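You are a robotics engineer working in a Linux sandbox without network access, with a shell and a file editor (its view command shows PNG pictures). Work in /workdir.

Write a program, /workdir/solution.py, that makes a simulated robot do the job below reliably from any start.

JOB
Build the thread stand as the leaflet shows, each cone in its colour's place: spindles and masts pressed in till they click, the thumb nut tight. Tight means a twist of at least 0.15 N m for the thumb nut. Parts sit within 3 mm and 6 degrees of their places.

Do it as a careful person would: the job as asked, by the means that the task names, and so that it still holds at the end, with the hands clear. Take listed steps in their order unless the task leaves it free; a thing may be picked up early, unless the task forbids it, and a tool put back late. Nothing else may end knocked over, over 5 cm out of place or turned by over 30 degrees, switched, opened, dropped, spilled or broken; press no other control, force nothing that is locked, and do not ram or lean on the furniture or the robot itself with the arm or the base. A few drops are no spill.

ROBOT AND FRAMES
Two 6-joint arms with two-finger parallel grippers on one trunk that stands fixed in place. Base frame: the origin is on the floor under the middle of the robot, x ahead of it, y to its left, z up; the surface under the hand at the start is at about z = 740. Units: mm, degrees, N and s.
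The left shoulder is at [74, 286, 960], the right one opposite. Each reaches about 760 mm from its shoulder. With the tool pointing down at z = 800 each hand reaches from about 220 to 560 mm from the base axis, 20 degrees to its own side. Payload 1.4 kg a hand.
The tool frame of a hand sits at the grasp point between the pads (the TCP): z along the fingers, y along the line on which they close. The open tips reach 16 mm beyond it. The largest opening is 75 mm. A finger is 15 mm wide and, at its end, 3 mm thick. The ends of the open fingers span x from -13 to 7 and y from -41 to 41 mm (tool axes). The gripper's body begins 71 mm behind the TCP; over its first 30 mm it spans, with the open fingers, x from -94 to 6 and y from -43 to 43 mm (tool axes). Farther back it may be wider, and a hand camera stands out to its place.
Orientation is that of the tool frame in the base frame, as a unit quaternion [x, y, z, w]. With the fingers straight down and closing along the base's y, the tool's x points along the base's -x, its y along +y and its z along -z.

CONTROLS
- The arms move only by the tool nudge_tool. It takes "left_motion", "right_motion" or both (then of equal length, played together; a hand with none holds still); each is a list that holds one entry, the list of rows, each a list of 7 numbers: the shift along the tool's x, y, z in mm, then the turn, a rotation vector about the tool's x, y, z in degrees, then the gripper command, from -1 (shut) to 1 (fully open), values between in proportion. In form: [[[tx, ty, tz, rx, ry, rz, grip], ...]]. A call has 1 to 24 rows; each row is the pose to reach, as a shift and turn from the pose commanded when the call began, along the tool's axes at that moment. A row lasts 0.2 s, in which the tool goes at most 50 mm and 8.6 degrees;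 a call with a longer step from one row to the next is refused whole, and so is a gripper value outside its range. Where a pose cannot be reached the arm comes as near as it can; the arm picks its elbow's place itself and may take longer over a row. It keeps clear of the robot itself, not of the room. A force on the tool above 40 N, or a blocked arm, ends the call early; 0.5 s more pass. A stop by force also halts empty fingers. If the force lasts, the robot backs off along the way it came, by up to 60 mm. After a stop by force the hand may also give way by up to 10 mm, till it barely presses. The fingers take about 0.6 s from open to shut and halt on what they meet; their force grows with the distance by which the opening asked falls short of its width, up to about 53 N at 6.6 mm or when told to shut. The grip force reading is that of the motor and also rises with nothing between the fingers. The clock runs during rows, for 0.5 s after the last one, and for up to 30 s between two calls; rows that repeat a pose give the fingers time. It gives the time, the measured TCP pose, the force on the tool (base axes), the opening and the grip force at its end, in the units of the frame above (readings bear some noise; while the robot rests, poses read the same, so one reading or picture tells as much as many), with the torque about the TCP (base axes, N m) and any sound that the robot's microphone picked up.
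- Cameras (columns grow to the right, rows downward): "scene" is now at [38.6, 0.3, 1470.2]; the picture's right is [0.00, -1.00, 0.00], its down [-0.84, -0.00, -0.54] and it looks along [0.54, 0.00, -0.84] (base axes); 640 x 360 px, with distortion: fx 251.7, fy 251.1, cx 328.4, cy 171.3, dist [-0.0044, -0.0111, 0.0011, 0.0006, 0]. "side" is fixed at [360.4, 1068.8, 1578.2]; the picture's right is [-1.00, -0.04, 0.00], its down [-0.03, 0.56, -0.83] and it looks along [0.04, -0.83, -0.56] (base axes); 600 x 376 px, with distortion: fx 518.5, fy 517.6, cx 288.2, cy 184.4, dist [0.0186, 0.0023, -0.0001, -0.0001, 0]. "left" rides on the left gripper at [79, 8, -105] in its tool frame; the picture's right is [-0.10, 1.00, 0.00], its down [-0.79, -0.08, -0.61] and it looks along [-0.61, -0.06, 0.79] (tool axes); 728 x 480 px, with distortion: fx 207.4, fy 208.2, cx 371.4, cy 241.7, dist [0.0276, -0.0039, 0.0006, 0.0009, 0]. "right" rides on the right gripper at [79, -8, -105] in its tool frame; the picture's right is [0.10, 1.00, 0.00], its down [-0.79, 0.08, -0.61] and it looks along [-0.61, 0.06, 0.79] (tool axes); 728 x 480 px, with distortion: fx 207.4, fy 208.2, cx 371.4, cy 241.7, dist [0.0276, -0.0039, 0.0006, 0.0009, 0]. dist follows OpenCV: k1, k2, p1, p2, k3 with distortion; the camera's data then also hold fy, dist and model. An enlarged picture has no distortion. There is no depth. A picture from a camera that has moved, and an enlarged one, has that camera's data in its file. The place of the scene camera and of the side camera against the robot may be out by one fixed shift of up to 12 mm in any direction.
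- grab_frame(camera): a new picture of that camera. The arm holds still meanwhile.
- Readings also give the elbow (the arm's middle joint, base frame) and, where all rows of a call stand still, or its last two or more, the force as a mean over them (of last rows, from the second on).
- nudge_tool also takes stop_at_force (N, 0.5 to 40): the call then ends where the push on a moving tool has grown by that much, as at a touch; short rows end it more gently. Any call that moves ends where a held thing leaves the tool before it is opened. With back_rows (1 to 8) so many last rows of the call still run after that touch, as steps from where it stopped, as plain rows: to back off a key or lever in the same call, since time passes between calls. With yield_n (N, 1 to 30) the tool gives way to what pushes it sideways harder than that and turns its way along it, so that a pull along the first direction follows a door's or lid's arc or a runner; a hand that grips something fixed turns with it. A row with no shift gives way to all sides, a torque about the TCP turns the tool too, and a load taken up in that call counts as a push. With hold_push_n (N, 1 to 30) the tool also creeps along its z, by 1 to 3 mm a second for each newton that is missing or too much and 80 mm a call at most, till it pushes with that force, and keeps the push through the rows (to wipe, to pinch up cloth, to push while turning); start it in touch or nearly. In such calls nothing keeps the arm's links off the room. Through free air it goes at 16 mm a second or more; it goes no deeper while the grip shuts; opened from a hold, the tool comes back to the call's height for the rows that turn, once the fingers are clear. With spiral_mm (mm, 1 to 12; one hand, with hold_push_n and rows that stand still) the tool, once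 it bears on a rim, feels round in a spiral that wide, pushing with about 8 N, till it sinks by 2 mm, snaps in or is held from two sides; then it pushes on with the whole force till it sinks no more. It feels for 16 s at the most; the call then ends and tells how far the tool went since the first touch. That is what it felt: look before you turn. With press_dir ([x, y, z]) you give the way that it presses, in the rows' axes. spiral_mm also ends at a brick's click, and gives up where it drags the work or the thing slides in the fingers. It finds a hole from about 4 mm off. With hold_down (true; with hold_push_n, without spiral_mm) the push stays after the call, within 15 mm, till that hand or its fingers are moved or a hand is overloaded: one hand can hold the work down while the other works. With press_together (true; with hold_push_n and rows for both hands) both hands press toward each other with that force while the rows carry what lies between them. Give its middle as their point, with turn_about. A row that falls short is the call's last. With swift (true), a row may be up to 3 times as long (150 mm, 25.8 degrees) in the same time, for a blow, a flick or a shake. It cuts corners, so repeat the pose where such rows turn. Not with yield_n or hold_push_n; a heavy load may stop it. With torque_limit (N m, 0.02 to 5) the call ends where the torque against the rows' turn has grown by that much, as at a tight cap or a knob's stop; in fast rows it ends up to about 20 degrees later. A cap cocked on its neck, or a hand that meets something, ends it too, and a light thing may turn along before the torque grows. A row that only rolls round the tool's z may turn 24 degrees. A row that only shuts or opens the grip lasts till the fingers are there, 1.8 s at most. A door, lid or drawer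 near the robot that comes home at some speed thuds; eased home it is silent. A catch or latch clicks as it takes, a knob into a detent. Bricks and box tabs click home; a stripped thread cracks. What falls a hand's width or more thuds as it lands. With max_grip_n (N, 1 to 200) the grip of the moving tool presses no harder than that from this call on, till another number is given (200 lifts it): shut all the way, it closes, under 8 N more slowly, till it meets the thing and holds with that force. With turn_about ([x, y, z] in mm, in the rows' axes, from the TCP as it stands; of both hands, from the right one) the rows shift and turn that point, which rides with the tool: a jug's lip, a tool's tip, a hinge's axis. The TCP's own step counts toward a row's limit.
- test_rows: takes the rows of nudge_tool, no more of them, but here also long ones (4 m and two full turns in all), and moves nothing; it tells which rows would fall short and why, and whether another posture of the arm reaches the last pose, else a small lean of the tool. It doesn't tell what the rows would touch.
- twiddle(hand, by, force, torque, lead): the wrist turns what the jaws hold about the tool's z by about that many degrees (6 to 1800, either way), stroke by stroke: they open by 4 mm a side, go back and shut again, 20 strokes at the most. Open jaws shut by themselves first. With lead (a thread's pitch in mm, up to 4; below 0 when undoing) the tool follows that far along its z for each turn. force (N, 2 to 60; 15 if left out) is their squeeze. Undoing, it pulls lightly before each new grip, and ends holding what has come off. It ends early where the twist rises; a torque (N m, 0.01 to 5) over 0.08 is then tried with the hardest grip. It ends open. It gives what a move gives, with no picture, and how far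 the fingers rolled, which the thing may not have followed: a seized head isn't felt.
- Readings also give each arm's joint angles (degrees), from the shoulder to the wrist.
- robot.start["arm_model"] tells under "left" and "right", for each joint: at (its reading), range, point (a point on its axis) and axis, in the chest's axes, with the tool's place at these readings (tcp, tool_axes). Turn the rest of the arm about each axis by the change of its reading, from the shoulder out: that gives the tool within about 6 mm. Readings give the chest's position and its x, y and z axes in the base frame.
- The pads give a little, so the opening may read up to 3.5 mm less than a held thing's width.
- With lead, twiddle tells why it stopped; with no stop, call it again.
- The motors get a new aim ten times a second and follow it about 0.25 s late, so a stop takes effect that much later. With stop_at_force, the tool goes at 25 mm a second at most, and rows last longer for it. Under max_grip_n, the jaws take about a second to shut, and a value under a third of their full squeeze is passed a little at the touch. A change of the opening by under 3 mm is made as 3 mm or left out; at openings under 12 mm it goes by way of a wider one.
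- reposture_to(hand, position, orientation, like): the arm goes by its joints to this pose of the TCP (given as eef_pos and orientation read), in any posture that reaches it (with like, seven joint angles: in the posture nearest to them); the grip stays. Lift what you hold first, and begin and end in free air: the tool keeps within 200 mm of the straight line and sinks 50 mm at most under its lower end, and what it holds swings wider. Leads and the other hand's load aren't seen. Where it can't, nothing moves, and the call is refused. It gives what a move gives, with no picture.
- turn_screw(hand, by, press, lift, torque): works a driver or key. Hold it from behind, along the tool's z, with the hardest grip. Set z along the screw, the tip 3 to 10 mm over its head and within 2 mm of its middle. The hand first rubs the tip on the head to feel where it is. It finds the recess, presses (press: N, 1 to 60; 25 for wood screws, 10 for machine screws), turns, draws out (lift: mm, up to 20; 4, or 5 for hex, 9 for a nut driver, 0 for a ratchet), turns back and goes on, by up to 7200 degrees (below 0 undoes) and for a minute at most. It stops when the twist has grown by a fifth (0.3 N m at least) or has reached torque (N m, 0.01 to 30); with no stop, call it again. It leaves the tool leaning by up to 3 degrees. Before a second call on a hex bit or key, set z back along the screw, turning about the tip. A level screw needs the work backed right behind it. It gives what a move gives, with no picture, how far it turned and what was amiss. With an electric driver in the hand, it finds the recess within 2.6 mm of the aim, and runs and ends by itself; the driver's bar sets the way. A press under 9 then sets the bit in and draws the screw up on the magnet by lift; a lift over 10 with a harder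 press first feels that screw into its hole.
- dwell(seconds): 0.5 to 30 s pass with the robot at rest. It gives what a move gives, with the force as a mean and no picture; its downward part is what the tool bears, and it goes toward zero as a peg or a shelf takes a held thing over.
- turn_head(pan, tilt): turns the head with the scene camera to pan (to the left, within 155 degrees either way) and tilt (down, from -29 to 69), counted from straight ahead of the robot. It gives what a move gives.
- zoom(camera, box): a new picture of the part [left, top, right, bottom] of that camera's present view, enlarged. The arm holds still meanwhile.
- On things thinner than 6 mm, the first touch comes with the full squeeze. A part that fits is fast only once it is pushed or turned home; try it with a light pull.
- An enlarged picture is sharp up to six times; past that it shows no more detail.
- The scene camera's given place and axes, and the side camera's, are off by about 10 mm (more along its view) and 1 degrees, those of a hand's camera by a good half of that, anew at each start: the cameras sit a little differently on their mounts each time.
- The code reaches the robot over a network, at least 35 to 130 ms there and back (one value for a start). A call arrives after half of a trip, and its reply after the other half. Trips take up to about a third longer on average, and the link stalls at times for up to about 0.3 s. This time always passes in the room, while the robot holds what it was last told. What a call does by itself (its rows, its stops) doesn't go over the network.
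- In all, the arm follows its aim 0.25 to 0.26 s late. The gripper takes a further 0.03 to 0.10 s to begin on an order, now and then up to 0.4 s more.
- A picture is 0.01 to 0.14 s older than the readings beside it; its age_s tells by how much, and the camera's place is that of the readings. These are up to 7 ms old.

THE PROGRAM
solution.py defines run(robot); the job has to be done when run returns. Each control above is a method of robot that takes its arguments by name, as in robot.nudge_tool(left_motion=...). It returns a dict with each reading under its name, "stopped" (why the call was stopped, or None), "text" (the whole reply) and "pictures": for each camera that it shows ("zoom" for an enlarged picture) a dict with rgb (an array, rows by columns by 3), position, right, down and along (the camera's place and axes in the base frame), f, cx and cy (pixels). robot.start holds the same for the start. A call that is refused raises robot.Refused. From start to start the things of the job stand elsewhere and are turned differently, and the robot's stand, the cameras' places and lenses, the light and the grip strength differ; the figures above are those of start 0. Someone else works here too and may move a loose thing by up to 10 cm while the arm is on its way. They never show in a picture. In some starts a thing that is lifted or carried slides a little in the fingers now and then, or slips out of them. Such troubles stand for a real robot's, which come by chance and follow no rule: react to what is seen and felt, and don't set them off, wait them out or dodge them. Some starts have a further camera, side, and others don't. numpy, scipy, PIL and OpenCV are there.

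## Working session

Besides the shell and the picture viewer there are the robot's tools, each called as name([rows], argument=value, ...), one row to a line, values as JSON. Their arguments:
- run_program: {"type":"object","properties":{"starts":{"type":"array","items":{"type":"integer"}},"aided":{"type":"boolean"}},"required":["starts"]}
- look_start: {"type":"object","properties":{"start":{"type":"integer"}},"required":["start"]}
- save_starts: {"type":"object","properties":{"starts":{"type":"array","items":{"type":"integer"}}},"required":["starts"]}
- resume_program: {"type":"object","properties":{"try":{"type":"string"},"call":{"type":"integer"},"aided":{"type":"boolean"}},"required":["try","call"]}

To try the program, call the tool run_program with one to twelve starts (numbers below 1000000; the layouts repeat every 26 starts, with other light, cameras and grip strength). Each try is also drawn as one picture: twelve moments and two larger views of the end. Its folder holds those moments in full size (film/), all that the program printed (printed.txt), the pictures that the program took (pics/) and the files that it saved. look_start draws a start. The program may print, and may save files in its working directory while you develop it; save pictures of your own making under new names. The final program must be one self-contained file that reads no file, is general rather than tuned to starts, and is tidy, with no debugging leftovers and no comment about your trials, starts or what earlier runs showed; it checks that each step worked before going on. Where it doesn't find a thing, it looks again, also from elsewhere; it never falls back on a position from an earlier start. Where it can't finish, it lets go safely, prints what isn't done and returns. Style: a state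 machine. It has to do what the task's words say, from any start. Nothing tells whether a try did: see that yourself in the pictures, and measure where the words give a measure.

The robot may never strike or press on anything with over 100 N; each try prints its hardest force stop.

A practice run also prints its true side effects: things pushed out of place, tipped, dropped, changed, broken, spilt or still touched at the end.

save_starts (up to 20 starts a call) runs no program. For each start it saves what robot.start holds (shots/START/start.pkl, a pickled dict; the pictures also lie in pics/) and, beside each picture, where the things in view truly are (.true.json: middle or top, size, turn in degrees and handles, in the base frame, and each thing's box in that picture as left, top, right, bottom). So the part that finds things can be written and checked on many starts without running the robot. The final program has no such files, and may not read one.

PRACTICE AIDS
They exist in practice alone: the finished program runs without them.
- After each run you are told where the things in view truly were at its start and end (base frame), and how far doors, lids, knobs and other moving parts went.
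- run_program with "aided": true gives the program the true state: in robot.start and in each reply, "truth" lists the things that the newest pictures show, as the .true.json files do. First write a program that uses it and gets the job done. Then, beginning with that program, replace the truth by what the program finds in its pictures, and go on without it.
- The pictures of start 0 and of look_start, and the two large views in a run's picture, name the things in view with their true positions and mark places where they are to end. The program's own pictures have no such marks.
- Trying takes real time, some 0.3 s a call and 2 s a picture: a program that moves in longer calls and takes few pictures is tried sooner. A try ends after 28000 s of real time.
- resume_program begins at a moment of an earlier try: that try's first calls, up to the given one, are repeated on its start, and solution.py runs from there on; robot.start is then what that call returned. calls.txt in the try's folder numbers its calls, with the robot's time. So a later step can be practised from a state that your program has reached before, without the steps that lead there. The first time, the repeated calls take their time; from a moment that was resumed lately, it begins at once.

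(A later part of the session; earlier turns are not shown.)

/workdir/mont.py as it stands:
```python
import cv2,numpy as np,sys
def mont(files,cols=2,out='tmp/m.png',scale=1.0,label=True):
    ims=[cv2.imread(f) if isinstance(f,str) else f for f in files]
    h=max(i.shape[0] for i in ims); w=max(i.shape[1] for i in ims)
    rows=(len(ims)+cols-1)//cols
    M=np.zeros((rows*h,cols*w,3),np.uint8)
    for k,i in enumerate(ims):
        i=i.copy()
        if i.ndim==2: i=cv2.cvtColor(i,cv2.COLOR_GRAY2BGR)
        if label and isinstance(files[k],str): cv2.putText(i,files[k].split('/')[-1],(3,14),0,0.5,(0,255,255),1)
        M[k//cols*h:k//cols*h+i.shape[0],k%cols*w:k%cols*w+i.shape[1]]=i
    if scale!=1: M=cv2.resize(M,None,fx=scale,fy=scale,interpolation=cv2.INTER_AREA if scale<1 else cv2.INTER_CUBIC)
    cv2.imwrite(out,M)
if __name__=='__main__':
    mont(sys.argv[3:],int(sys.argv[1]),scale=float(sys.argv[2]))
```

```bash
cd /workdir && ls && wc -l src/* solution.py && cat src/57_survey.py
```

```text
__pycache__
build.py
bundle.py
data.py
dg.sh
dims.py
ed.py
exp.py
geo.py
kin0.py
lib.py
mont.py
off.py
ov.py
pics
plot.py
refit.py
replay.py
runs
say.txt
seg.sh
shots
solution.py
src
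start0
survey0021.jpg
t1.py
t10.py
t11.py
t12.py
t13.py
t14.py
t15.py
t16.py
t17.py
t2.py
t3.py
t4.py
t5.py
t6.py
t7.py
t8.py
t9.py
tmp
tplan.py
truth.py
tsurvey.py
    23 src/00_head.py
   109 src/10_math.py
   191 src/20_shape.py
   156 src/25_parts.py
   239 src/30_vision.py
   138 src/40_kinematics.py
   300 src/45_robot.py
   225 src/50_world.py
   266 src/55_plan.py
   297 src/57_survey.py
    81 src/58_search.py
   354 src/60_steps.py
   131 src/65_nut.py
   224 src/70_machine.py
   161 src/95_dev.py
  2725 solution.py
  5620 total
# ---------------------------------------------------------------- searching pictures for things

# A colour is a line in (red less green, blue less green, lightness), counted from the mat's tone, and its width.
COLOURS = {
    'green': ((-0.25, -0.3, -0.4), (-0.58, -0.46, -0.4), (0.12, 0.12, 0.8)),
    'navy': ((0.08, 0.17, -0.3), (0.0, 0.48, -0.3), (0.08, 0.08, 0.8)),
    'pink': ((0.3, 0.18, 0.2), (0.9, 0.46, -0.1), (0.11, 0.09, 0.8)),
    'yellow': ((0.1, -0.42, 0.2), (0.28, -0.95, -0.2), (0.1, 0.1, 0.8)),
    'brass': ((0.22, -0.55, -0.8), (0.34, -0.95, -0.3), (0.11, 0.13, 0.8)),
    'glare': ((0.07, -0.1, 0.5), (0.12, -0.6, 0.3), (0.06, 0.06, 0.12)),
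    'red': ((0.75, -0.1, -0.4), (1.15, -0.2, -0.4), (0.14, 0.12, 0.8)),
    'wood': ((0.15, -0.22, 0.3), (0.25, -0.33, -0.3), (0.05, 0.06, 0.4)),
    'white': ((0.12, -0.11, -0.35), (0.1, -0.08, 0.5), (0.04, 0.05, 0.2)),
    'paper': ((0.12, -0.1, -0.6), (0.09, -0.08, 0.6), (0.07, 0.07, 0.3)),
    'grey': ((0.09, -0.05, -0.7), (0.11, -0.08, 0.3), (0.035, 0.045, 0.3)),
    'slate': ((0.09, -0.02, -0.9), (0.1, -0.02, -0.1), (0.035, 0.04, 0.3)),
    'black': ((0.08, -0.04, -1.2), (0.12, -0.09, -0.6), (0.05, 0.06, 0.2)),
}
PAINT = {'base': ['black'], 'leaflet': ['paper'], 'spindle block': ['wood'], 'mast block': ['wood'],
         'spindle': ['grey'], 'dish': ['green'], 'holder': ['white'], 'navy cone': ['navy'], 'pink cone': ['pink'],
         'yellow cone': ['yellow'], 'black mast': ['black'], 'silver mast': ['grey'], 'guide': ['red'],
         'collar': ['slate'], 'nut': ['brass', 'glare']}
BLOCKS = {'spindle': ('spindle block', 3.8), 'black mast': ('mast block', 3.0), 'silver mast': ('mast block', 3.0)}
CELL = 2.0
PLAN = np.dstack(np.meshgrid(np.arange(270, 1300, CELL), np.arange(-760, 860, CELL), [MAT_TOP], indexing='ij'))
WORKPLACE = (np.abs(PLAN[..., 0] - 605) < 315) & (np.abs(PLAN[..., 1]) < 740)
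EYE_DOUBT = spread(14, 1.5)
PEG_HEIGHT, CLUTTER_HEIGHT = 8.0, 25.0


def blurred(image, mm):
    return cv2.GaussianBlur(np.float32(image), (0, 0), mm / CELL)


def likeness(tint, colour):
    """From 0 to 1: how near each tint is to the colour."""
    a, b, width = np.float32(COLOURS[colour])
    way, off = (b - a) / width, (tint - a) / width
    off -= np.clip(off @ way / (way @ way), 0, 1)[..., None] * way
    return np.exp(-((off ** 2).sum(-1) / 3) ** 2)


def find_mat(view):
    """Finds the pale blue mat, and by its outline the true pose of the camera."""
    blue = view.tone[..., 2] - view.tone[..., 0]
    mask = cv2.morphologyEx(np.uint8(blue > np.percentile(blue, 93) - 0.2), cv2.MORPH_OPEN, np.ones((9, 9)))
    plan = view.sample(np.float32(mask), view.project(PLAN[::4, ::4])[0]) * view.covers(PLAN[::4, ::4])
    offsets = np.dstack(np.meshgrid(*[np.arange(-60, 61) * 4 * CELL] * 2, indexing='ij'))
    found = []
    for turn in range(-30, 31, 2):
        beyond = (np.abs(offsets @ about(2, turn)[:2, :2]) - MAT_HALF).max(2)
        match = cv2.filter2D(plan, -1, np.float32(2 * (beyond < 0) - (beyond < 30)), borderType=cv2.BORDER_CONSTANT)
        found.append((match.max(), shift(*PLAN[::4, ::4].reshape(-1, 3)[match.argmax()]) @ spin(turn)))
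    mat = Body('mat', max(found, key=by_score)[1])
    sketch = copy.copy(view)
    sketch.tone = cv2.GaussianBlur(np.float32(np.dstack([mask] * 3)), (0, 0), 0.8)
    fit = Fit([(sketch, mat)], {view.eye: EYE_DOUBT, mat: spread((15, 15, 0), (0, 0, 1.5))})
    fit.search().refine((12, 8, 5, 3, 2)).pairs = [(view, mat)]
    if fit.refine((2, 1.5, 1)).support()[0] < 0.55:
        raise Setback('the mat was not found')
    return mat


class Scan:
    """A view laid out on the table's plan, where things are sought by colour and proven by their edges."""

    def __init__(self, world, view):
        self.world, self.view = world, view
        self.tone = view.sample(view.tone, view.project(PLAN)[0])
        self.seen = view.covers(PLAN)
        self.on_mat = world.off_mat(PLAN)[0]
        bare = self.open_ground() & (self.on_mat < -8)
        if bare.sum() < 300:
            raise Setback('too little of the mat is in view')
        mixing = np.float32([[1, 0, 1 / 3], [-1, -1, 1 / 3], [0, 1, 1 / 3]])
        self.tint = (self.tone - np.median(self.tone[bare], axis=0)) @ mixing
        self.sharp = (norm(np.dstack(np.gradient(self.tone, axis=(0, 1))), axis=2) > 0.13) & (np.abs(self.on_mat) > 4)

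    def backdrop(self, points):
        """The spots of the plan before which these points appear."""
        eye = self.view.eye.at
        return eye + (points - eye) * (eye[2] - MAT_TOP) / np.maximum(eye[2] - points[..., 2:], 20)

    def cast(self, points):
        """The cells (column, row) of these points' spots."""
        return ((self.backdrop(points) - PLAN[0, 0]) / CELL)[..., 1::-1]

    def draw(self, canvas, shape, pose, corner=(0, 0)):
        for corners in shape.corners:
            cells = np.clip(self.cast(apply(pose, corners)) - corner, -3000, 3000)
            cv2.fillConvexPoly(canvas, cv2.convexHull(np.int32(cells * 16)), 1, shift=4)
        return canvas

    def open_ground(self, but=()):
        """The cells that are in view and that nothing known hides."""
        known = np.zeros(self.seen.shape, np.uint8)
        for body in self.world.scenery(self.view.eye):
            if body.kind != 'mat' and body not in but and self.view.faces(body):
                self.draw(known, body.shape, body.pose)
        return self.seen & (cv2.dilate(known, np.ones((3, 3))) == 0)

    def evidence(self, name, but=()):
        """For each cell: 1 if it has this thing's colour, -1 if not, 0 if it cannot be seen."""
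        return (2 * np.max([likeness(self.tint, colour) for colour in PAINT[name]], axis=0) - 1) * self.open_ground(but)

    def spots(self, evidence, size, count):
        """The middles of sharply outlined patches of about this size that have the colour, the clearest first."""
        colour = np.maximum(evidence, 0) * (np.abs(self.on_mat) > 2.5)
        score = (blurred(colour, size / 2) - 0.8 * blurred(colour, min(size * 1.5, 120))) * WORKPLACE
        score *= np.minimum(blurred(self.sharp * (evidence != 0), size / 2) * size / 3, 1)
        peaks = (score == cv2.dilate(score, np.ones((int(size / CELL) * 2 + 1,) * 2))) & (score > 0.04)
        return PLAN[peaks][np.argsort(-score[peaks])][:count]

    def placed(self, shape, R, spot):
        """The pose, turned by R and resting on the ground, in which the shape's middle appears before the spot."""
        ray = spot - self.view.eye.at
        height = (MAT_TOP + TABLE_TOP) / 2 + R[2] @ shape.ball[0] - (shape.tips @ R[2]).min()
        for _ in range(2):
            middle = spot + ray * (height - spot[2]) / ray[2]
            pose = self.world.grounded(shape, frame(R, middle - R @ shape.ball[0]))
            height = apply(pose, shape.ball[0])[2]
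        return moved(pose, (spot + ray * (height - spot[2]) / ray[2] - middle) * (1, 1, 0))

    def match(self, evidence, shape, pose, play):
        """How well the shape's silhouette fits the evidence at best within so many millimetres, and the shift to there."""
        cells = self.cast(apply(pose, shape.tips))
        low, high, play = np.int32(cells.min(0)) - 4, np.int32(cells.max(0)) + 6, int(play / CELL)
        if (high - low).max() > 600:
            return -1.0, np.zeros(3)
        inner = self.draw(np.zeros((high - low)[::-1], np.uint8), shape, pose, low)
        band = cv2.dilate(inner, np.ones((7, 7))) - inner
        kernel = np.float32(inner / max(inner.sum(), 1) - 0.5 * band / max(band.sum(), 1))
        around = cv2.warpAffine(evidence, np.c_[np.eye(2), play - low], tuple(int(n) for n in high - low + 2 * play))
        _, best, _, cell = cv2.minMaxLoc(cv2.matchTemplate(around, kernel, cv2.TM_CCORR))
        return best / 1.5, np.array([cell[1] - play, cell[0] - play, 0]) * CELL

    def guesses(self, evidence, shape, turns, spot):
        """Poses near the spot, one for each of the orientations, with their fit to the evidence."""
        found = []
        for R in turns:
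            fit, way = self.match(evidence, shape, self.placed(shape, R, spot), 0.7 * shape.ball[1])
            found.append((fit, self.placed(shape, R, spot + way)))
        return found

    def turns(self, part, spot):
        """The orientations in which the part may rest at the spot; at the mat's edge it may lean."""
        kind, radius = KINDS[part.kind], part.shape.ball[1]
        turns = [about(2, yaw) @ rest[:3, :3] for rest in kind.rests
                 for yaw in ([0] if kind.round and abs(rest[2, 2]) > 0.9 else range(0, 360, 12 if radius > 20 else 20))]
        beyond, outward = self.world.off_mat(spot)
        if abs(beyond) < radius + 15:
            lean = np.cross(EZ, outward) * np.degrees(np.arctan2(6.5, radius))
            turns += [rotation(lean * k) @ R for R in turns if abs(R[2, 2]) > 0.9 for k in (1, 1.8)]
        return turns

    def prove(self, body, evidence, guesses, doubt, tries):
        """Gives the body the guessed pose that explains the most edges, made exact by them; tells how sure that is."""
        guesses = sorted(guesses, key=lambda guess: -guess[0] - 0.08 * (guess[1][2, 2] > 0.5))
        found = [(0.0, 0.0, body.pose)]
        for fit, body.pose in guesses[:tries]:
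            if fit > max(0.2, guesses[0][0] - 0.15) and self.world.gauge([self.view], body, doubt(body), 0.35):
                edges = Trace(self.view, body, self.world.scenery(self.view.eye), 2.0).support(1.2)
                fit = self.match(evidence, body.shape, body.pose, CELL)[0]
                if fit > 0.2 and len(edges) > 40:
                    worth = (edges - 0.35).sum() * (fit + 0.5) * (0.8 if body.axis[2] < -0.5 else 1)
                    found.append((worth, edges.mean() + 0.4 * fit, body.pose))
        _, score, body.pose = max(found, key=by_score)
        return score

    def doubt(self, part):
        """How far a resting part may be from a guess."""
        if abs(self.world.off_mat(part.middle)[0]) > part.shape.ball[1] + 5:
            return spread((2.5, 2.5, 0.3), (0.7, 0.7, 5))
        ray = np.r_[unit(part.middle - self.view.eye.at), 0, 0, 0]
        return spread((2.5, 2.5, 1), (4, 4, 5)) + np.outer(ray, ray) * 4

    def parts(self, name, count, but=()):
        """Up to so many loose parts of this name that are not known yet, the surest first."""
        evidence, found = self.evidence(name, but), []
        size = np.sort(np.ptp(Part(name, FLAT).shape.tips, axis=0))[1] * 0.6 + 2
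        phantoms = [p for p in self.world.phantoms if p.name == name and self.view.eye is self.world.head.eye]
        for spot in self.spots(evidence, min(size, 30), count + 7):
            if sum(score > 0.95 for score, _ in found) >= count:
                break
            part = Part(name, FLAT)
            guesses = self.guesses(evidence, part.shape, self.turns(part, spot), spot)
            score = self.prove(part, evidence, guesses, self.doubt, 26 if size < 25 else 6)
            score -= 0.3 * sum(norm(p.middle - part.middle) < 15 for p in phantoms)
            say('spot', name, spot, round(max(g[0] for g in guesses), 2), round(score, 2), part.at, angle(part.axis, EZ).round())  #DEV
            part.score = score  #DEV
            twins = [entry for entry in found if norm(part.middle - entry[1].middle) < size]
            if score > max([0.65] + [twin[0] for twin in twins]):
                found = [entry for entry in found if entry not in twins] + [(score, part)]
        return [part for _, part in sorted(found, key=by_score, reverse=True)[:count]]

    def upright(self, kind, size, count, yaws):
        """Things of this kind that stand level, with their scores, the best first."""
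        evidence, found = self.evidence(kind), []
        evidence[self.on_mat < 4 if kind == 'leaflet' else self.on_mat > 12] = -1
        for spot in self.spots(evidence, size, count):
            body = Body(kind, FLAT)
            for _ in range(4 if kind == 'leaflet' else 1):
                guesses = self.guesses(evidence, body.shape, about(2, yaws), spot)
                spot = self.backdrop(apply(max(guesses, key=by_score)[1], body.shape.ball[0]))
            score = self.prove(body, evidence, guesses, lambda _: spread((3, 3, 0), (0, 0, 4)), 6)
            say('spot', kind, spot, round(max(g[0] for g in guesses), 2), round(score, 2), body.at, bearing(body.pose[:3, 0]).round())  #DEV
            if score:
                found.append((score, body))
        return sorted(found, key=by_score, reverse=True)

    def find_stock(self):
        """Adds the missing spindles and masts that stand in blocks, and these blocks."""
        world, found = self.world, []
        for kind in dict.fromkeys(stand for name, (stand, _) in BLOCKS.items() if world.missing(name)):
            blocks = [block for _, block in self.upright(kind, 16, 9, np.arange(-45, 45, 15))]
            for block in blocks + [b for b in world.fixtures if b.kind == kind]:
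                for name in [name for name, (stand, _) in BLOCKS.items() if stand == kind]:
                    stand = Body(kind, block.pose)
                    part = Part(name, shift(z=BLOCKS[name][1]), KINDS[name].lead, stand)
                    fit = Fit([(self.view, stand), (self.view, part)], {stand: spread((2, 2, 0), (0, 0, 3))},
                              lambda _: [stand, part]).search().refine()
                    part.attach(None)
                    found.append((min(fit.support(part)[0], fit.support(stand)[0] + 0.1), stand, part))
        for score, stand, part in sorted(found, key=by_score, reverse=True):
            if score > 0.5 and world.missing(part.name) and all(norm(p.at - part.at) > 25 for p in world.parts):
                say('stocked', part.name, round(score, 2), stand.at, bearing(stand.pose[:3, 0]).round())  #DEV
                world.fixtures = [b for b in world.fixtures if norm(b.at - stand.at) > 25] + [stand]
                world.parts.append(part)

    def find_parts(self, names):
        """Adds those of these parts that are missing and in view."""
        world = self.world
        for name in names:
            if world.missing(name):
                world.parts += self.parts(name, world.missing(name))
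            if world.missing(name) and PAINT[name] != PAINT['base']:
                world.parts += self.parts(name, world.missing(name), but=[world.base])
        for collar in world.loose('collar'):
            self.seat_on_peg(collar)

    def seat_on_peg(self, collar):
        """The collar is kept on a peg, which it hides from above."""
        pegs = [b for b in self.world.fixtures if b.kind == 'peg']
        ray = collar.at - self.view.eye.at
        raised = moved(collar.pose, ray * (MAT_TOP + PEG_HEIGHT - collar.at[2]) / ray[2])
        if collar.axis[2] > 0.9 and (not pegs or norm(raised[:2, 3] - pegs[0].at[:2]) < 4):
            collar.pose = raised
            if not pegs:
                self.world.fixtures.append(Body('peg', shift(*raised[:2, 3], MAT_TOP)))

    def find_base(self):
        world = self.world
        base = world.base or Body('base', FLAT)
        before = base.pose
        if not world.base or not world.gauge([self.view], base, BASE_PUSHED, 0.6):
            base.pose = shift(z=-1000)
            found = [body.pose for score, body in self.upright('base', 70, 3, np.arange(0, 360, 10)) if score > 0.7]
            base.pose = found[0] if found else before
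            if not found:
                raise Setback('the base was not found')
        if norm(change(before, base.pose)) < 2:
            base.pose = before
        else:
            world.base, world.base_play = base, BASE_PUSHED

    def shows(self, part, least):
        """Whether the part is about where it is thought to be, or cannot be seen from here."""
        probe = len(Trace(self.view, part, self.world.scenery(self.view.eye)).uv)
        before = part.local
        support = self.world.gauge([self.view], part, spread((1.5, 1.5, 1.5), 1.5), least)
        if part.seat or norm(change(before, part.local)[:3]) < 3:
            part.local = before
        return probe < 20 or support > 0

    def review(self):
        """Forgets the parts that are no longer where they were."""
        world = self.world
        uppermost = {tuple(p.seat.local[:2, 3]): p for p in sorted(world.fitted(), key=lambda p: p.seat.step)}
        gone = [p for p in world.loose() if not self.shows(p, 0.5)]
        gone += [p for p in uppermost.values() if not KINDS[p.kind].snaps and not self.shows(p, 0.35)]
        say('gone', [p.name for p in gone])  #DEV
        world.parts = [p for p in world.parts if p not in gone]

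    def clutter(self):
        """Low solids round whatever else shows edges on the workplace."""
        on_table = apply(inv(self.world.mat.pose), PLAN)[..., 0] > -MAT_HALF[0]
        ground = cv2.erode(np.uint8(self.open_ground() & WORKPLACE & on_table), np.ones((5, 5)))
        mask = cv2.morphologyEx(ground * self.sharp, cv2.MORPH_CLOSE, np.ones((7, 7)))
        mask = cv2.morphologyEx(mask, cv2.MORPH_OPEN, np.ones((7, 7)))
        found = []
        for outline in cv2.findContours(mask, cv2.RETR_EXTERNAL, cv2.CHAIN_APPROX_SIMPLE)[0]:
            if cv2.contourArea(outline) * CELL ** 2 > 500:
                cells = cv2.approxPolyDP(cv2.convexHull(outline), 1.0, True)[:, 0]
                ring = PLAN[cells[:, 1], cells[:, 0], :2]
                solid = Shape().solid(np.vstack([level(ring, z) for z in (TABLE_TOP, TABLE_TOP + CLUTTER_HEIGHT)]))
                found.append(Body('clutter', FLAT, shape=solid))
        return found
```

```bash
cd /workdir && cat src/58_search.py && ls runs/044_start249 runs/044_start249/pics | head -80 && cat runs/044_start249/printed.txt runs/044_start253/printed.txt
```

```text
# ---------------------------------------------------------------- looking round

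OVERVIEW = np.array([(250, -680, 740), (250, 720, 740), (900, 680, 740), (900, -560, 740), (980, 0, 1020)])
SEARCH_ORDER = ('navy cone', 'pink cone', 'yellow cone', 'holder', 'dish', 'guide', 'collar', 'nut',
                'black mast', 'silver mast', 'spindle')
CALIBRATION_POSES = (((420, 200, 990), -10, 70, 0), ((520, 120, 1010), -40, 55, 30), ((480, 330, 980), -30, 65, -50))


def aim_head(world, pan):
    """Turns the head to the table and finds the mat, from which everything else is measured."""
    link = world.link
    link.call('turn_head', pan=pan, tilt=55)
    picture = link.call('grab_frame', camera='scene')['pictures']['scene']
    world.head = Camera(link, 'scene', Body('lens', camera_pose(picture)), picture)
    view = world.head.mosaic(OVERVIEW)
    world.mat = find_mat(view)
    return view


def survey(world, view):
    """Brings the world up to date with a view of the whole table."""
    scan = Scan(world, view)
    scan.find_base()
    if not world.leaflet:
        world.leaflet = next((body for _, body in scan.upright('leaflet', 120, 2, np.arange(-40, 41, 4))), None)
    scan.review()
    scan.find_stock()
    scan.find_parts(SEARCH_ORDER)
    world.clutter = scan.clutter()
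    dev_survey(world, view)  #DEV


def undisturbed(world):
    """Whether a glance with the head shows the base and the loose parts where they were."""
    bodies = [world.base, *world.loose()]
    view = world.head.closeup(np.vstack([apply(b.pose, b.shape.tips) for b in bodies]), 10)
    found = [Trace(view, body, world.scenery(view.eye), 2.0).support(2.0) for body in bodies]
    say('glance', ' '.join(f'{b.kind[:3]}{e.mean():.2f}/{len(e)}' for b, e in zip(bodies, found) if len(e) and e.mean() < 0.6))  #DEV
    return all(len(edges) < 30 or edges.mean() > 0.33 for edges in found)


def search(world, name):
    """Looks for a part with the hand cameras, from one side after another."""
    spots = [p.middle for p in world.phantoms if p.name == name][-1:]
    spots += list(apply(world.mat.pose, [(x, y, 0) for x in (130, -80) for y in (-130, 130, -380, 380)]))
    for spot in spots:
        for arm in sorted(world.arms, key=lambda arm: norm(arm.root - spot)):
            world.park(world.other(arm))
            if world.watch(arm, spot + level(circle(30, count=8), 25), dips=(42, 70), distances=(200, 320), may_hide=0.25):
                view = arm.camera.mosaic(spot + level(circle(190, count=12), 0), 400.0)
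                world.locate([view])
                with contextlib.suppress(Setback):
                    Scan(world, view).find_parts([name])
                break
        if world.loose(name):
            return True
    return False


def calibrate(world, arm):
    """Learns where the arm's camera is: on the hand by the fingers, in the room by the things on the mat."""
    lens, glimpses, located = Body('lens', np.eye(4)), [], 0
    arm.set_gap(OPEN)
    world.park(world.other(arm))
    for place, azimuth, pitch, roll in CALIBRATION_POSES:
        place = np.multiply(place, (1, arm.side, 1)) + EY * world.base.at[1]
        world.travel(arm, arm.model.solve(frame(aimed(azimuth * arm.side, pitch, roll * arm.side), place)))
        world.base_play = BASE_PUSHED
        located += world.locate([arm.camera.whole()], tries=25, least=0.65)
        tips = apply(arm.tool.pose, [(x, y, z) for y in (-42, 42) for x, z in ((6, 16), (-30, -15), (6, -30))])
        glimpses.append(arm.camera.closeup(tips, 12))
        glimpses[-1].eye = lens
    lens.pose = arm.model.mount()
    H = np.eye(len(arm.model.values))[Calibration.MOUNT]
    fingers = [Body(f.kind, f.local) for f in arm.fingers]
    fit = Fit(list(itertools.product(glimpses, fingers)), {lens: arm.model.doubt(H)}).search().refine()
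    dev_fit('fingers', fit)  #DEV
    if located < 2 or fit.support()[0] < 0.6:
        raise Setback(f'the {arm.name} camera cannot find its place')
    arm.model.learn(H, *fit.outcome(lens))
    arm.update()
runs/044_start249:
calls.txt
film
film.png
pics
printed.txt
solution.py

runs/044_start249/pics:
000_left.json
000_left.png
000_right.json
000_right.png
000_scene.json
000_scene.png
000_side.json
000_side.png
009_scene.json
009_scene.png
010_zoom.json
010_zoom.png
011_zoom.json
011_zoom.png
012_zoom.json
012_zoom.png
013_zoom.json
013_zoom.png
014_zoom.json
014_zoom.png
015_zoom.json
015_zoom.png
016_zoom.json
016_zoom.png
017_zoom.json
017_zoom.png
018_zoom.json
018_zoom.png
019_zoom.json
019_zoom.png
020_zoom.json
020_zoom.png
021_zoom.json
021_zoom.png
022_zoom.json
022_zoom.png
023_zoom.json
023_zoom.png
024_zoom.json
024_zoom.png
025_zoom.json
025_zoom.png
028_left.json
028_left.png
029_zoom.json
029_zoom.png
031_left.json
031_left.png
032_zoom.json
032_zoom.png
035_left.json
035_left.png
036_zoom.json
036_zoom.png
040_right.json
040_right.png
041_zoom.json
041_zoom.png
043_right.json
043_right.png
044_zoom.json
044_zoom.png
047_right.json
047_right.png
048_zoom.json
048_zoom.png
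050_right.json
050_right.png
071_right.json
071_right.png
072_zoom.json
Trying again, because the holder lies otherwise than planned for.
Trying again, because no holder was found.
Trying again, because no holder was found.
Trying again, because no holder was found.
Stopped because no holder was found.
Not fitted: holder, pink cone, navy cone, yellow cone, black mast, silver mast, guide, collar, nut. The nut is not tight.
Trying again, because the spindle cannot be gripped where it seems to lie.
Trying again, because the spindle cannot be gripped where it seems to lie.
Trying again, because the spindle is not where it was last seen.
Trying again, because the spindle cannot be gripped where it seems to lie.
Trying again, because the spindle cannot be gripped where it seems to lie.
Trying again, because the spindle is not where it was last seen.
Trying again, because the spindle cannot be gripped where it seems to lie.
Stopped because the spindle is not where it was last seen.
Not fitted: spindle, dish, dish, dish, holder, holder, holder, pink cone, navy cone, yellow cone, black mast, silver mast, guide, collar, nut. The nut is not tight.
```

```bash
cd /workdir && cat src/70_machine.py && cat src/95_dev.py && cat replay.py
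```

```text
# ---------------------------------------------------------------- the state machine

PATIENCE = 16


class Job:
    """Each state is a method that does its work, checks it and returns the next state; a setback leads to `recover`."""

    def __init__(self, robot):
        self.world = World(Link(robot))
        self.seats = []
        self.uncalibrated = list(self.world.arms)
        self.move = None
        self.fallback = self.orient
        self.surveyed = self.base_drawn = False
        self.twist = None
        self.progress = self.tries = 0
        self.trouble = None

    def run(self, state):
        while state:
            dev_state(self, state)  #DEV
            try:
                state = state()
            except Exception as trouble:
                dev_trouble(trouble)  #DEV
                self.trouble = trouble
                self.tries += 1
                state = self.recover if self.tries < PATIENCE else self.give_up

    def open_seats(self):
        """The empty places of the first step that is not complete."""
        filled = [part.seat for part in self.world.fitted()]
        empty = [seat for seat in self.seats if seat not in filled]
        return [seat for seat in empty if seat.step == empty[0].step]

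    def wanted(self):
        return [part for name in dict.fromkeys(s.name for s in self.open_seats()) for part in self.world.loose(name)]

    def park(self):
        for arm in self.world.arms:
            self.world.park(arm)

    def orient(self):
        world = self.world
        self.park()
        survey(world, aim_head(world, (0, 8, -8)[self.tries % 3]))
        self.seats = [Seat(k, name, place, world.base) for k, step in enumerate(LEAFLET) for name, place in step]
        self.surveyed = True
        return self.calibrate

    def calibrate(self):
        self.fallback = self.calibrate
        while self.uncalibrated:
            calibrate(self.world, self.uncalibrated[0])
            self.uncalibrated.pop(0)
        return self.choose

    def survey(self):
        self.fallback = self.survey
        self.park()
        survey(self.world, self.world.head.mosaic(OVERVIEW))
        self.surveyed = True
        return self.choose

    def search(self):
        self.fallback = self.survey
        name = self.open_seats()[0].name
        if not search(self.world, name):
            self.tries += 4
            raise Setback(f'no {name} was found')
        return self.choose

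    def choose(self):
        world, seats = self.world, self.open_seats()
        self.fallback = self.choose
        if not seats:
            return self.finish if self.twist else self.screw
        if not self.surveyed and not (self.wanted() and undisturbed(world)):
            return self.survey
        if not self.wanted():
            return self.search
        if not self.base_drawn and not world.fitted():
            return self.draw_base
        self.tries += 1
        if self.tries > PATIENCE:
            return self.give_up
        for part in self.wanted():
            world.surface(part)
        self.move = next(filter(None, (plan(world, self.wanted(), seat) for seat in seats)), None)
        return self.take if self.move else self.make_room

    def draw_base(self):
        way = base_shift(self.world) if self.tries < 3 else None
        if way is not None:
            self.fallback, self.surveyed = self.survey, False
            draw_base(self.world, way)
        self.base_drawn = True
        return self.choose

    def make_room(self):
        """No wanted part can be gripped: a neighbour has to go first, or the part must come nearer."""
        self.fallback, self.surveyed = self.survey, False
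        parts = self.wanted()
        self.move = plan_clearing(self.world, parts)
        if self.move:
            return self.take
        if parts[0].kind != 'dish':
            raise Lost(parts[0], 'cannot be gripped where it seems to lie')
        rake(self.world, parts[0])
        return self.survey

    def take(self):
        self.fallback, self.surveyed = self.choose, False
        say('MOVE', self.move.part.name, self.move.part.at, round(angle(self.move.part.axis, EZ)), desc(self.move.taking), '->', 'seat' if self.move.seat else self.move.target.pose[:3, 3], desc(self.move.putting))  #DEV
        take(self.world, self.move)
        return self.carry

    def carry(self):
        """Sees how the part sits in the fingers, and plans anew if that is not as meant."""
        move = self.move
        arm, part = move.taking.arm, move.part
        seen = measure(self.world, [arm.camera.closeup(part.corners, 25)], part, clasp(arm))
        slid = change(nearest_tool(part, part.pose, move.putting.grip, arm.tool.pose), arm.tool.pose)
        say('in hand', seen, slid, arm.gap)  #DEV
        move.attempts += 1
        if move.attempts > 2 or norm(slid[:3]) > 5 or norm(slid[3:]) > 6 or not seen:
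            patience = 8 if KINDS[part.kind].snaps else 3 if seen else 1
            new_target(self.world, move, start_afresh=move.attempts > patience)
        return self.insert if move.seat else self.stage

    def stage(self):
        part = self.move.part
        descent = Descent(self.world, Body(part.kind, self.move.target.pose), self.move.putting)
        descent.put_down()
        descent.release()
        part.onward = self.move.onward
        if not sight(self.world, part, [descent.arm], part.corners, RESTING):
            raise Lost(part)
        return self.choose

    def insert(self):
        descent = Descent(self.world, self.move.seat, self.move.putting)
        descent.insert()
        self.fallback = self.check
        descent.release(descent.kind.proud)
        return self.check

    def check(self):
        """Looks whether the part sits in its place; if it does not, it is taken again."""
        world, part, seat = self.world, self.move.part, self.move.seat
        kind, nominal = KINDS[part.kind], inv(seat.pose) @ part.pose
        self.fallback = self.choose
        seen = sight(world, part, [self.move.taking.arm], part.corners, SEATED)
        off = part.at - seat.at
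        say('SEATED', part.name, seen, off, round(angle(part.axis, EZ), 1), 'yaw', round(bearing((inv(seat.pose) @ part.pose)[:3, 0]), 1), world.link.reading['time'], dev_truth(part))  #DEV
        if kind.snaps:
            part.pose = seat.pose @ nominal
        elif norm(off[:2]) > 4.5 or off[2] > kind.proud + 2 or angle(part.axis, EZ) > (8 if kind.proud else 3.5):
            part.sunk = max(kind.lead - off[2], 0)
            raise Setback(f'the {part.name} does not sit in its place')
        part.attach(world.base)
        part.seat = seat
        if len(world.fitted()) > self.progress:
            self.progress, self.tries = len(world.fitted()), 0
        return self.choose if seen else self.survey

    def screw(self):
        self.fallback = self.survey
        screwing = Screwing(self.world, next(part for part in self.world.fitted() if part.kind == 'nut'))
        screwing.begin()
        screwing.run_down()
        self.twist = screwing.tighten()
        screwing.end()
        return self.survey

    def recover(self):
        """Frees the hands, sees what they still hold, and picks the work up again."""
        world, trouble = self.world, self.trouble
        print(f'Trying again, because {trouble}.')
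        world.link.call('dwell', seconds=1.0)
        if isinstance(trouble, Lost) and trouble.part in world.parts:
            world.parts.remove(trouble.part)
            world.phantoms.append(trouble.part)
            self.fallback = self.survey
        for arm in world.arms:
            if arm.load and arm.gap < max(0.4 * self.move.taking.width, self.move.taking.width - 14):
                world.parts.remove(arm.load)
                arm.load, self.fallback = None, self.survey
            if not arm.load and arm.grip == -1:
                arm.open(opening(arm.gap))
            arm.withdraw()
        return self.carry if any(arm.load for arm in world.arms) else self.fallback

    def finish(self):
        self.park()
        print(f'The thread stand is built, and its nut is tight at {self.twist:.2f} N m.')

    def give_up(self):
        """Puts down what is held, clears the hands away and tells what is left to do."""
        for arm in self.world.arms:
                if arm.load:
                    move = self.move
                    move.target, move.putting, move.seat = move.source, move.taking, None
                    arm.withdraw()
                    new_target(self.world, move, start_afresh=True)
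                    self.stage()
                arm.load = None
                arm.open(opening(arm.gap))
                arm.withdraw()
                self.world.park(arm)
        undone = [name for step in LEAFLET for name, _ in step]
        for part in self.world.fitted():
            undone.remove(part.name)
        print(f'Stopped because {self.trouble or "the work made no headway"}.')
        print(f'Not fitted: {", ".join(undone) or "nothing"}. The nut is {"tight" if self.twist else "not tight"}.')


def run(robot):
    if dev_run(robot): return  #DEV
    job = Job(robot)
    job.run(job.orient)
import os, pickle, sys, time
np.set_printoptions(precision=2, suppress=True, linewidth=200)
RESUME = None
CAPSIZE = False
STOP = 0
DEV = dict(n=0, calls=0, pics=0, t0=time.time(), log=[], truth=None, draw=True)


def say(*a):
    with open('say.txt', 'a') as f:
        print(f'[{DEV["calls"]}]', *a, file=f)


def dev_call(link, control, arguments, reply):
    DEV['calls'] += 1
    DEV['pics'] += len(reply.get('pictures', {}))
    if reply.get('truth'):
        DEV['truth'] = reply['truth']
    known = ('time', 'left_', 'right_', 'chest', 'head', 'right joints', 'left joints', 'picture', 'truth')
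    extra = [l for l in reply['text'].split('\n') if l and not l.startswith(known)]
    if extra and control not in ('zoom', 'grab_frame'):
        say('TEXT', control, ' | '.join(extra)[:400])
    DEV['log'].append((control, arguments, {k: v for k, v in reply.items() if k not in ('pictures', 'truth')}, [a.order.copy() for a in link.arms]))


def dev_fit(tag, fit):
    if sys._getframe(2).f_code.co_name == 'prove':
        return
    DEV['n'] += 1
    traces = fit.traces(4)
    s, n = fit.support()
    say(f'fit{DEV["n"]} {tag} sup {s:.2f}/{n}', ' '.join(f'{m.kind}{fit.outcome(m)[0].round(1).tolist()}' for m in fit.movers if tag != 'locate' or m.kind in ('lens', 'base', 'guide')).replace(', ', ' '), *[f'{fit.support(v)[0]:.2f}' for v in fit.scenery and dict.fromkeys(v for v, _ in fit.pairs) if len(fit.scenery) > 1])
    if not DEV['draw'] or sys._getframe(2).f_code.co_name in ('prove', 'shows', 'find_base'):
        return
    os.makedirs('ov', exist_ok=True)
    for k, view in enumerate(dict.fromkeys(v for v, _ in fit.pairs)):
        im = view.rgb[:, :, ::-1].copy()
        for t in traces:
            if t.view is view:
                for uv, s in zip(t.uv, t.support()):
                    u, v = np.rint(uv).astype(int)
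                    im[v:v + 2, u:u + 1] = (0, 255, 0) if s > .4 else (0, 0, 255)
        if view.size[0] == 728:
            im = im[::-1, ::-1].copy()
        cv2.imwrite(f'ov/{DEV["n"]:03d}_{k}_{tag.replace(" ", "")}.jpg', im, [1, 90])


class DevPickler(pickle.Pickler):
    def persistent_id(self, o):
        if o is DEV.get('robot'): return 'robot'
        if isinstance(o, Shape):
            return next((('shape', k) for k, v in SHAPES.items() if v is o), None)
        if isinstance(o, np.ndarray) and o.dtype == np.uint8 and o.size > 10000: return 'picture'
        if isinstance(o, type) and o.__module__ == __name__: return ('class', o.__name__)


class DevUnpickler(pickle.Unpickler):
    def persistent_load(self, p):
        return DEV.get('robot') if p == 'robot' else None if p == 'picture' else SHAPES[p[1]] if p[0] == 'shape' else globals()[p[1]]


Arm.missed = []


def dev_load(path):
    return DevUnpickler(open(path, 'rb')).load()


def dev_state(job, state):
    name = state.__name__
    if len(job.world.fitted()) >= getattr(job, 'done', 99): raise SystemExit
    say('STATE', name, 'tries', job.tries, 't', job.world.link.reading['time'])
    if name in ('choose', 'recover', 'screw', 'carry', 'insert', 'survey', 'check'):
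        os.makedirs('ck', exist_ok=True)
        trouble, job.trouble = job.trouble, None
        DevPickler(open(f'ck/{DEV["calls"]}_{name}.pkl', 'wb')).dump((job, name, DEV['calls'], DEV['n'], getattr(trouble, 'part', None)))
        job.trouble = trouble


def dev_sight(world, part, arms, doubts):
    if DEV['draw']:
        os.makedirs('sights', exist_ok=True)
        DevPickler(open(f'sights/{DEV["calls"]}.pkl', 'wb')).dump((world, part, arms, doubts))


def dev_truth(part):
    T = [t for t in DEV['truth'] or [] if part.kind.split()[-1] in t['name'] and (part.kind != 'cone' or 'thread' in t['name']) and (part.kind[-4:] != 'mast' or part.kind == t['name'])]
    t = min(T, key=lambda t: norm(t['centre'] - part.middle), default=None)
    return t and f"T{t['centre']} y{t['yaw']} t{t['tilt']}"


def dev_trouble(trouble):
    say('TROUBLE', repr(trouble))
    if not isinstance(trouble, Setback):
        import traceback
        say(traceback.format_exc())


def dev_run(robot):
    DEV['robot'] = robot
    try:
        if RESUME:
            job, name, DEV['calls'], DEV['n'], part = dev_load(RESUME)
            job.trouble = Lost(part) if part else None
            if CAPSIZE: dev_capsize(job)
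            if STOP: job.done = len(job.world.fitted()) + STOP
        else:
            job, name = Job(robot), 'orient'
        job.run(getattr(job, name))
    except SystemExit:
        pass
    finally:
        dev_end()
    return True


def dev_capsize(job):
    world = job.world
    part = job.wanted()[0]
    kind = KINDS[part.kind]
    cap = next(r for r in kind.rests if r[2, 2] < -0.9)
    for _ in range(2):
        kind.snaps = True
        sites = spare_sites(world, part)
        kind.snaps = False
        goals = [Site(world, part, s.pose @ cap) for s in sites if s.pose[2, 2] > 0.9]
        goal = next(g for g in goals if g.best())
        chain = cheapest_chain([Site(world, part, part.pose), goal] + [s for s in sites if s.pose[2, 2] < 0.5])
        job.move = Move(part, chain, None)
        try:
            job.take(); job.stage()
        except Setback as e:
            say('CAPSIZE trouble', e)
            break
        say('CAPSIZE', part.at, angle(part.axis, EZ), dev_truth(part))
    world.parts.remove(part)
    job.surveyed = False


def dev_survey(world, view):
    im = view.rgb[:, :, ::-1].copy()
    for b in world.things():
        if b.kind == 'clutter':
            cv2.polylines(im, [cv2.convexHull(np.int32(view.project(b.shape.tips)[0]))], True, (255, 0, 255), 2)
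            continue
        t = Trace(view, b, world.scenery(view.eye), 3)
        for uv, s in zip(t.uv, t.support()):
            u, v = np.rint(uv).astype(int)
            im[v:v + 2, u:u + 2] = (0, 255, 0) if s > .4 else (0, 0, 255)
    cv2.imwrite(f'survey{DEV["calls"]:04d}.jpg', im, [1, 88])
    say('SURVEY', 'base', world.base.at, 'missing', [n for n in SEARCH_ORDER if world.missing(n)], 'clutter', len(world.clutter))


def dev_end():
    pickle.dump(DEV['log'], open('log.pkl', 'wb'))
    say('END pics', DEV['pics'], 'real', round(time.time() - DEV['t0']), 'cpu', round(time.process_time()))


def desc(r):
    z = r.tool[:3, 2]
    return f'{r.arm.name[0]} p{np.degrees(np.arcsin(-z[2])):.0f} az{bearing(z):.0f} d{r.drop:.0f} ${r.price:.1f}'
import json,glob,pickle,os,sys
from lib import *
import lib
from mont import mont
DEV['draw']=False
lib.say=lambda *a:None
def loadpic(f):
    d=json.load(open(f.replace('.png','.json')));d['rgb']=cv2.imread(f)[:,:,::-1].copy();return d
class Run:
    def __init__(s,p):
        s.dir=glob.glob(f'/workdir/runs/{p}')[0] if glob.glob(f'/workdir/runs/{p}') else glob.glob(f'/workdir/runs/{p}*')[0]
        s.log=pickle.load(open(s.dir+'/log.pkl','rb'))
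        P=sorted(glob.glob(s.dir+'/pics/*.png'),key=lambda f:int(f.split('/')[-1].split('_')[0]))
        P=[f for f in P if not f.split('/')[-1].startswith('000')]
        calls=[k+1 for k,l in enumerate(s.log) if l[0] in('zoom','grab_frame')]
        s.pics=dict(zip(calls,P));s.ok=len(calls)==len(P)
        s.cks=sorted((int(os.path.basename(f).split('_')[0]),os.path.basename(f).split('_',1)[1][:-4],f) for f in glob.glob(s.dir+'/ck/*.pkl'))
    def job(s,call,name=None):
        return dev_load(next(f for c,n,f in s.cks if c==call and name in(None,n)))[0]
    def view(s,call,job):
        cam=s.log[call-1][1]['camera'];w=job.world
        return View(loadpic(s.pics[call]),w.head.eye if cam=='scene' else next(a.eye for a in w.arms if a.name==cam))
def draw(view,bodies,scenery=(),sc=1,flip=True):
    im=cv2.resize(view.rgb[:,:,::-1],None,fx=sc,fy=sc,interpolation=cv2.INTER_CUBIC)
    for b in bodies:
        t=Trace(view,b,[*bodies,*scenery],5/sc)
        for uv,s in zip(t.uv,t.support()):
            u,v=np.rint((uv+.5)*sc-.5).astype(int);im[v,u]=(0,255,0) if s>.4 else (0,0,255)
    return im[::-1,::-1].copy() if flip else im
def checks(r):
    """(job, view) for each look after a release"""
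    for (c0,n0,_),(c,n,f) in zip(r.cks,r.cks[1:]):
        if n0=='check' and c in r.pics:
            j=dev_load(f)[0];yield c,j,r.view(c,j)
class Tape:
    """plays back a run's replies"""
    class Refused(Exception): pass
    def __init__(s,r,k): s.r,s.k=r,k
    def __getattr__(s,control):
        def f(**a):
            c,args,rep,_=s.r.log[s.k];s.k+=1
            if c!=control: raise KeyboardInterrupt
            rep=dict(rep)
            if s.k in s.r.pics: rep['pictures']={'zoom' if c=='zoom' else args['camera']:loadpic(s.r.pics[s.k])}
            return rep
        return f
def freeze(b): return Body(b.kind,b.pose.copy(),shape=b.shape)
def sights(r,state='insert'):
    out=[];orig=lib.measure
    def hook(world,views,part,doubts):
        ok=orig(world,views,part,doubts);V=[]
        for v in views:
            v2=copy.copy(v);v2.eye=freeze(v.eye);V.append((v2,[freeze(b) for b in world.scenery(v.eye) if b is not part]))
        out.append((part.kind,V,part.pose.copy(),DEV['robot'].k));return ok
    lib.measure=hook
    for c,n,f in r.cks:
        if n==state:
            DEV['robot']=Tape(r,c);j=dev_load(f)[0]
            try: getattr(j,state)()
            except (Setback,KeyboardInterrupt) as e: pass
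    lib.measure=orig
    return out
def first_view(r):
    """world (bare) and mosaic of the first survey"""
    c,n,f=r.cks[0];j=dev_load(f)[0];w=j.world
    k=next(i for i,l in enumerate(r.log) if l[0]=='zoom')
    k0=next(i for i,l in enumerate(r.log) if l[0]=='grab_frame')
    pic=loadpic(r.pics[k0+1]);tape=Tape(r,k);w.link.robot=tape;w.link.reading=r.log[k0-1][2]
    for a in w.arms: a.update()
    fitted=w.head.eye.pose;w.head.eye.pose=camera_pose(pic)
    v=w.head.mosaic(OVERVIEW);w.head.eye.pose=fitted
    return w,v
```

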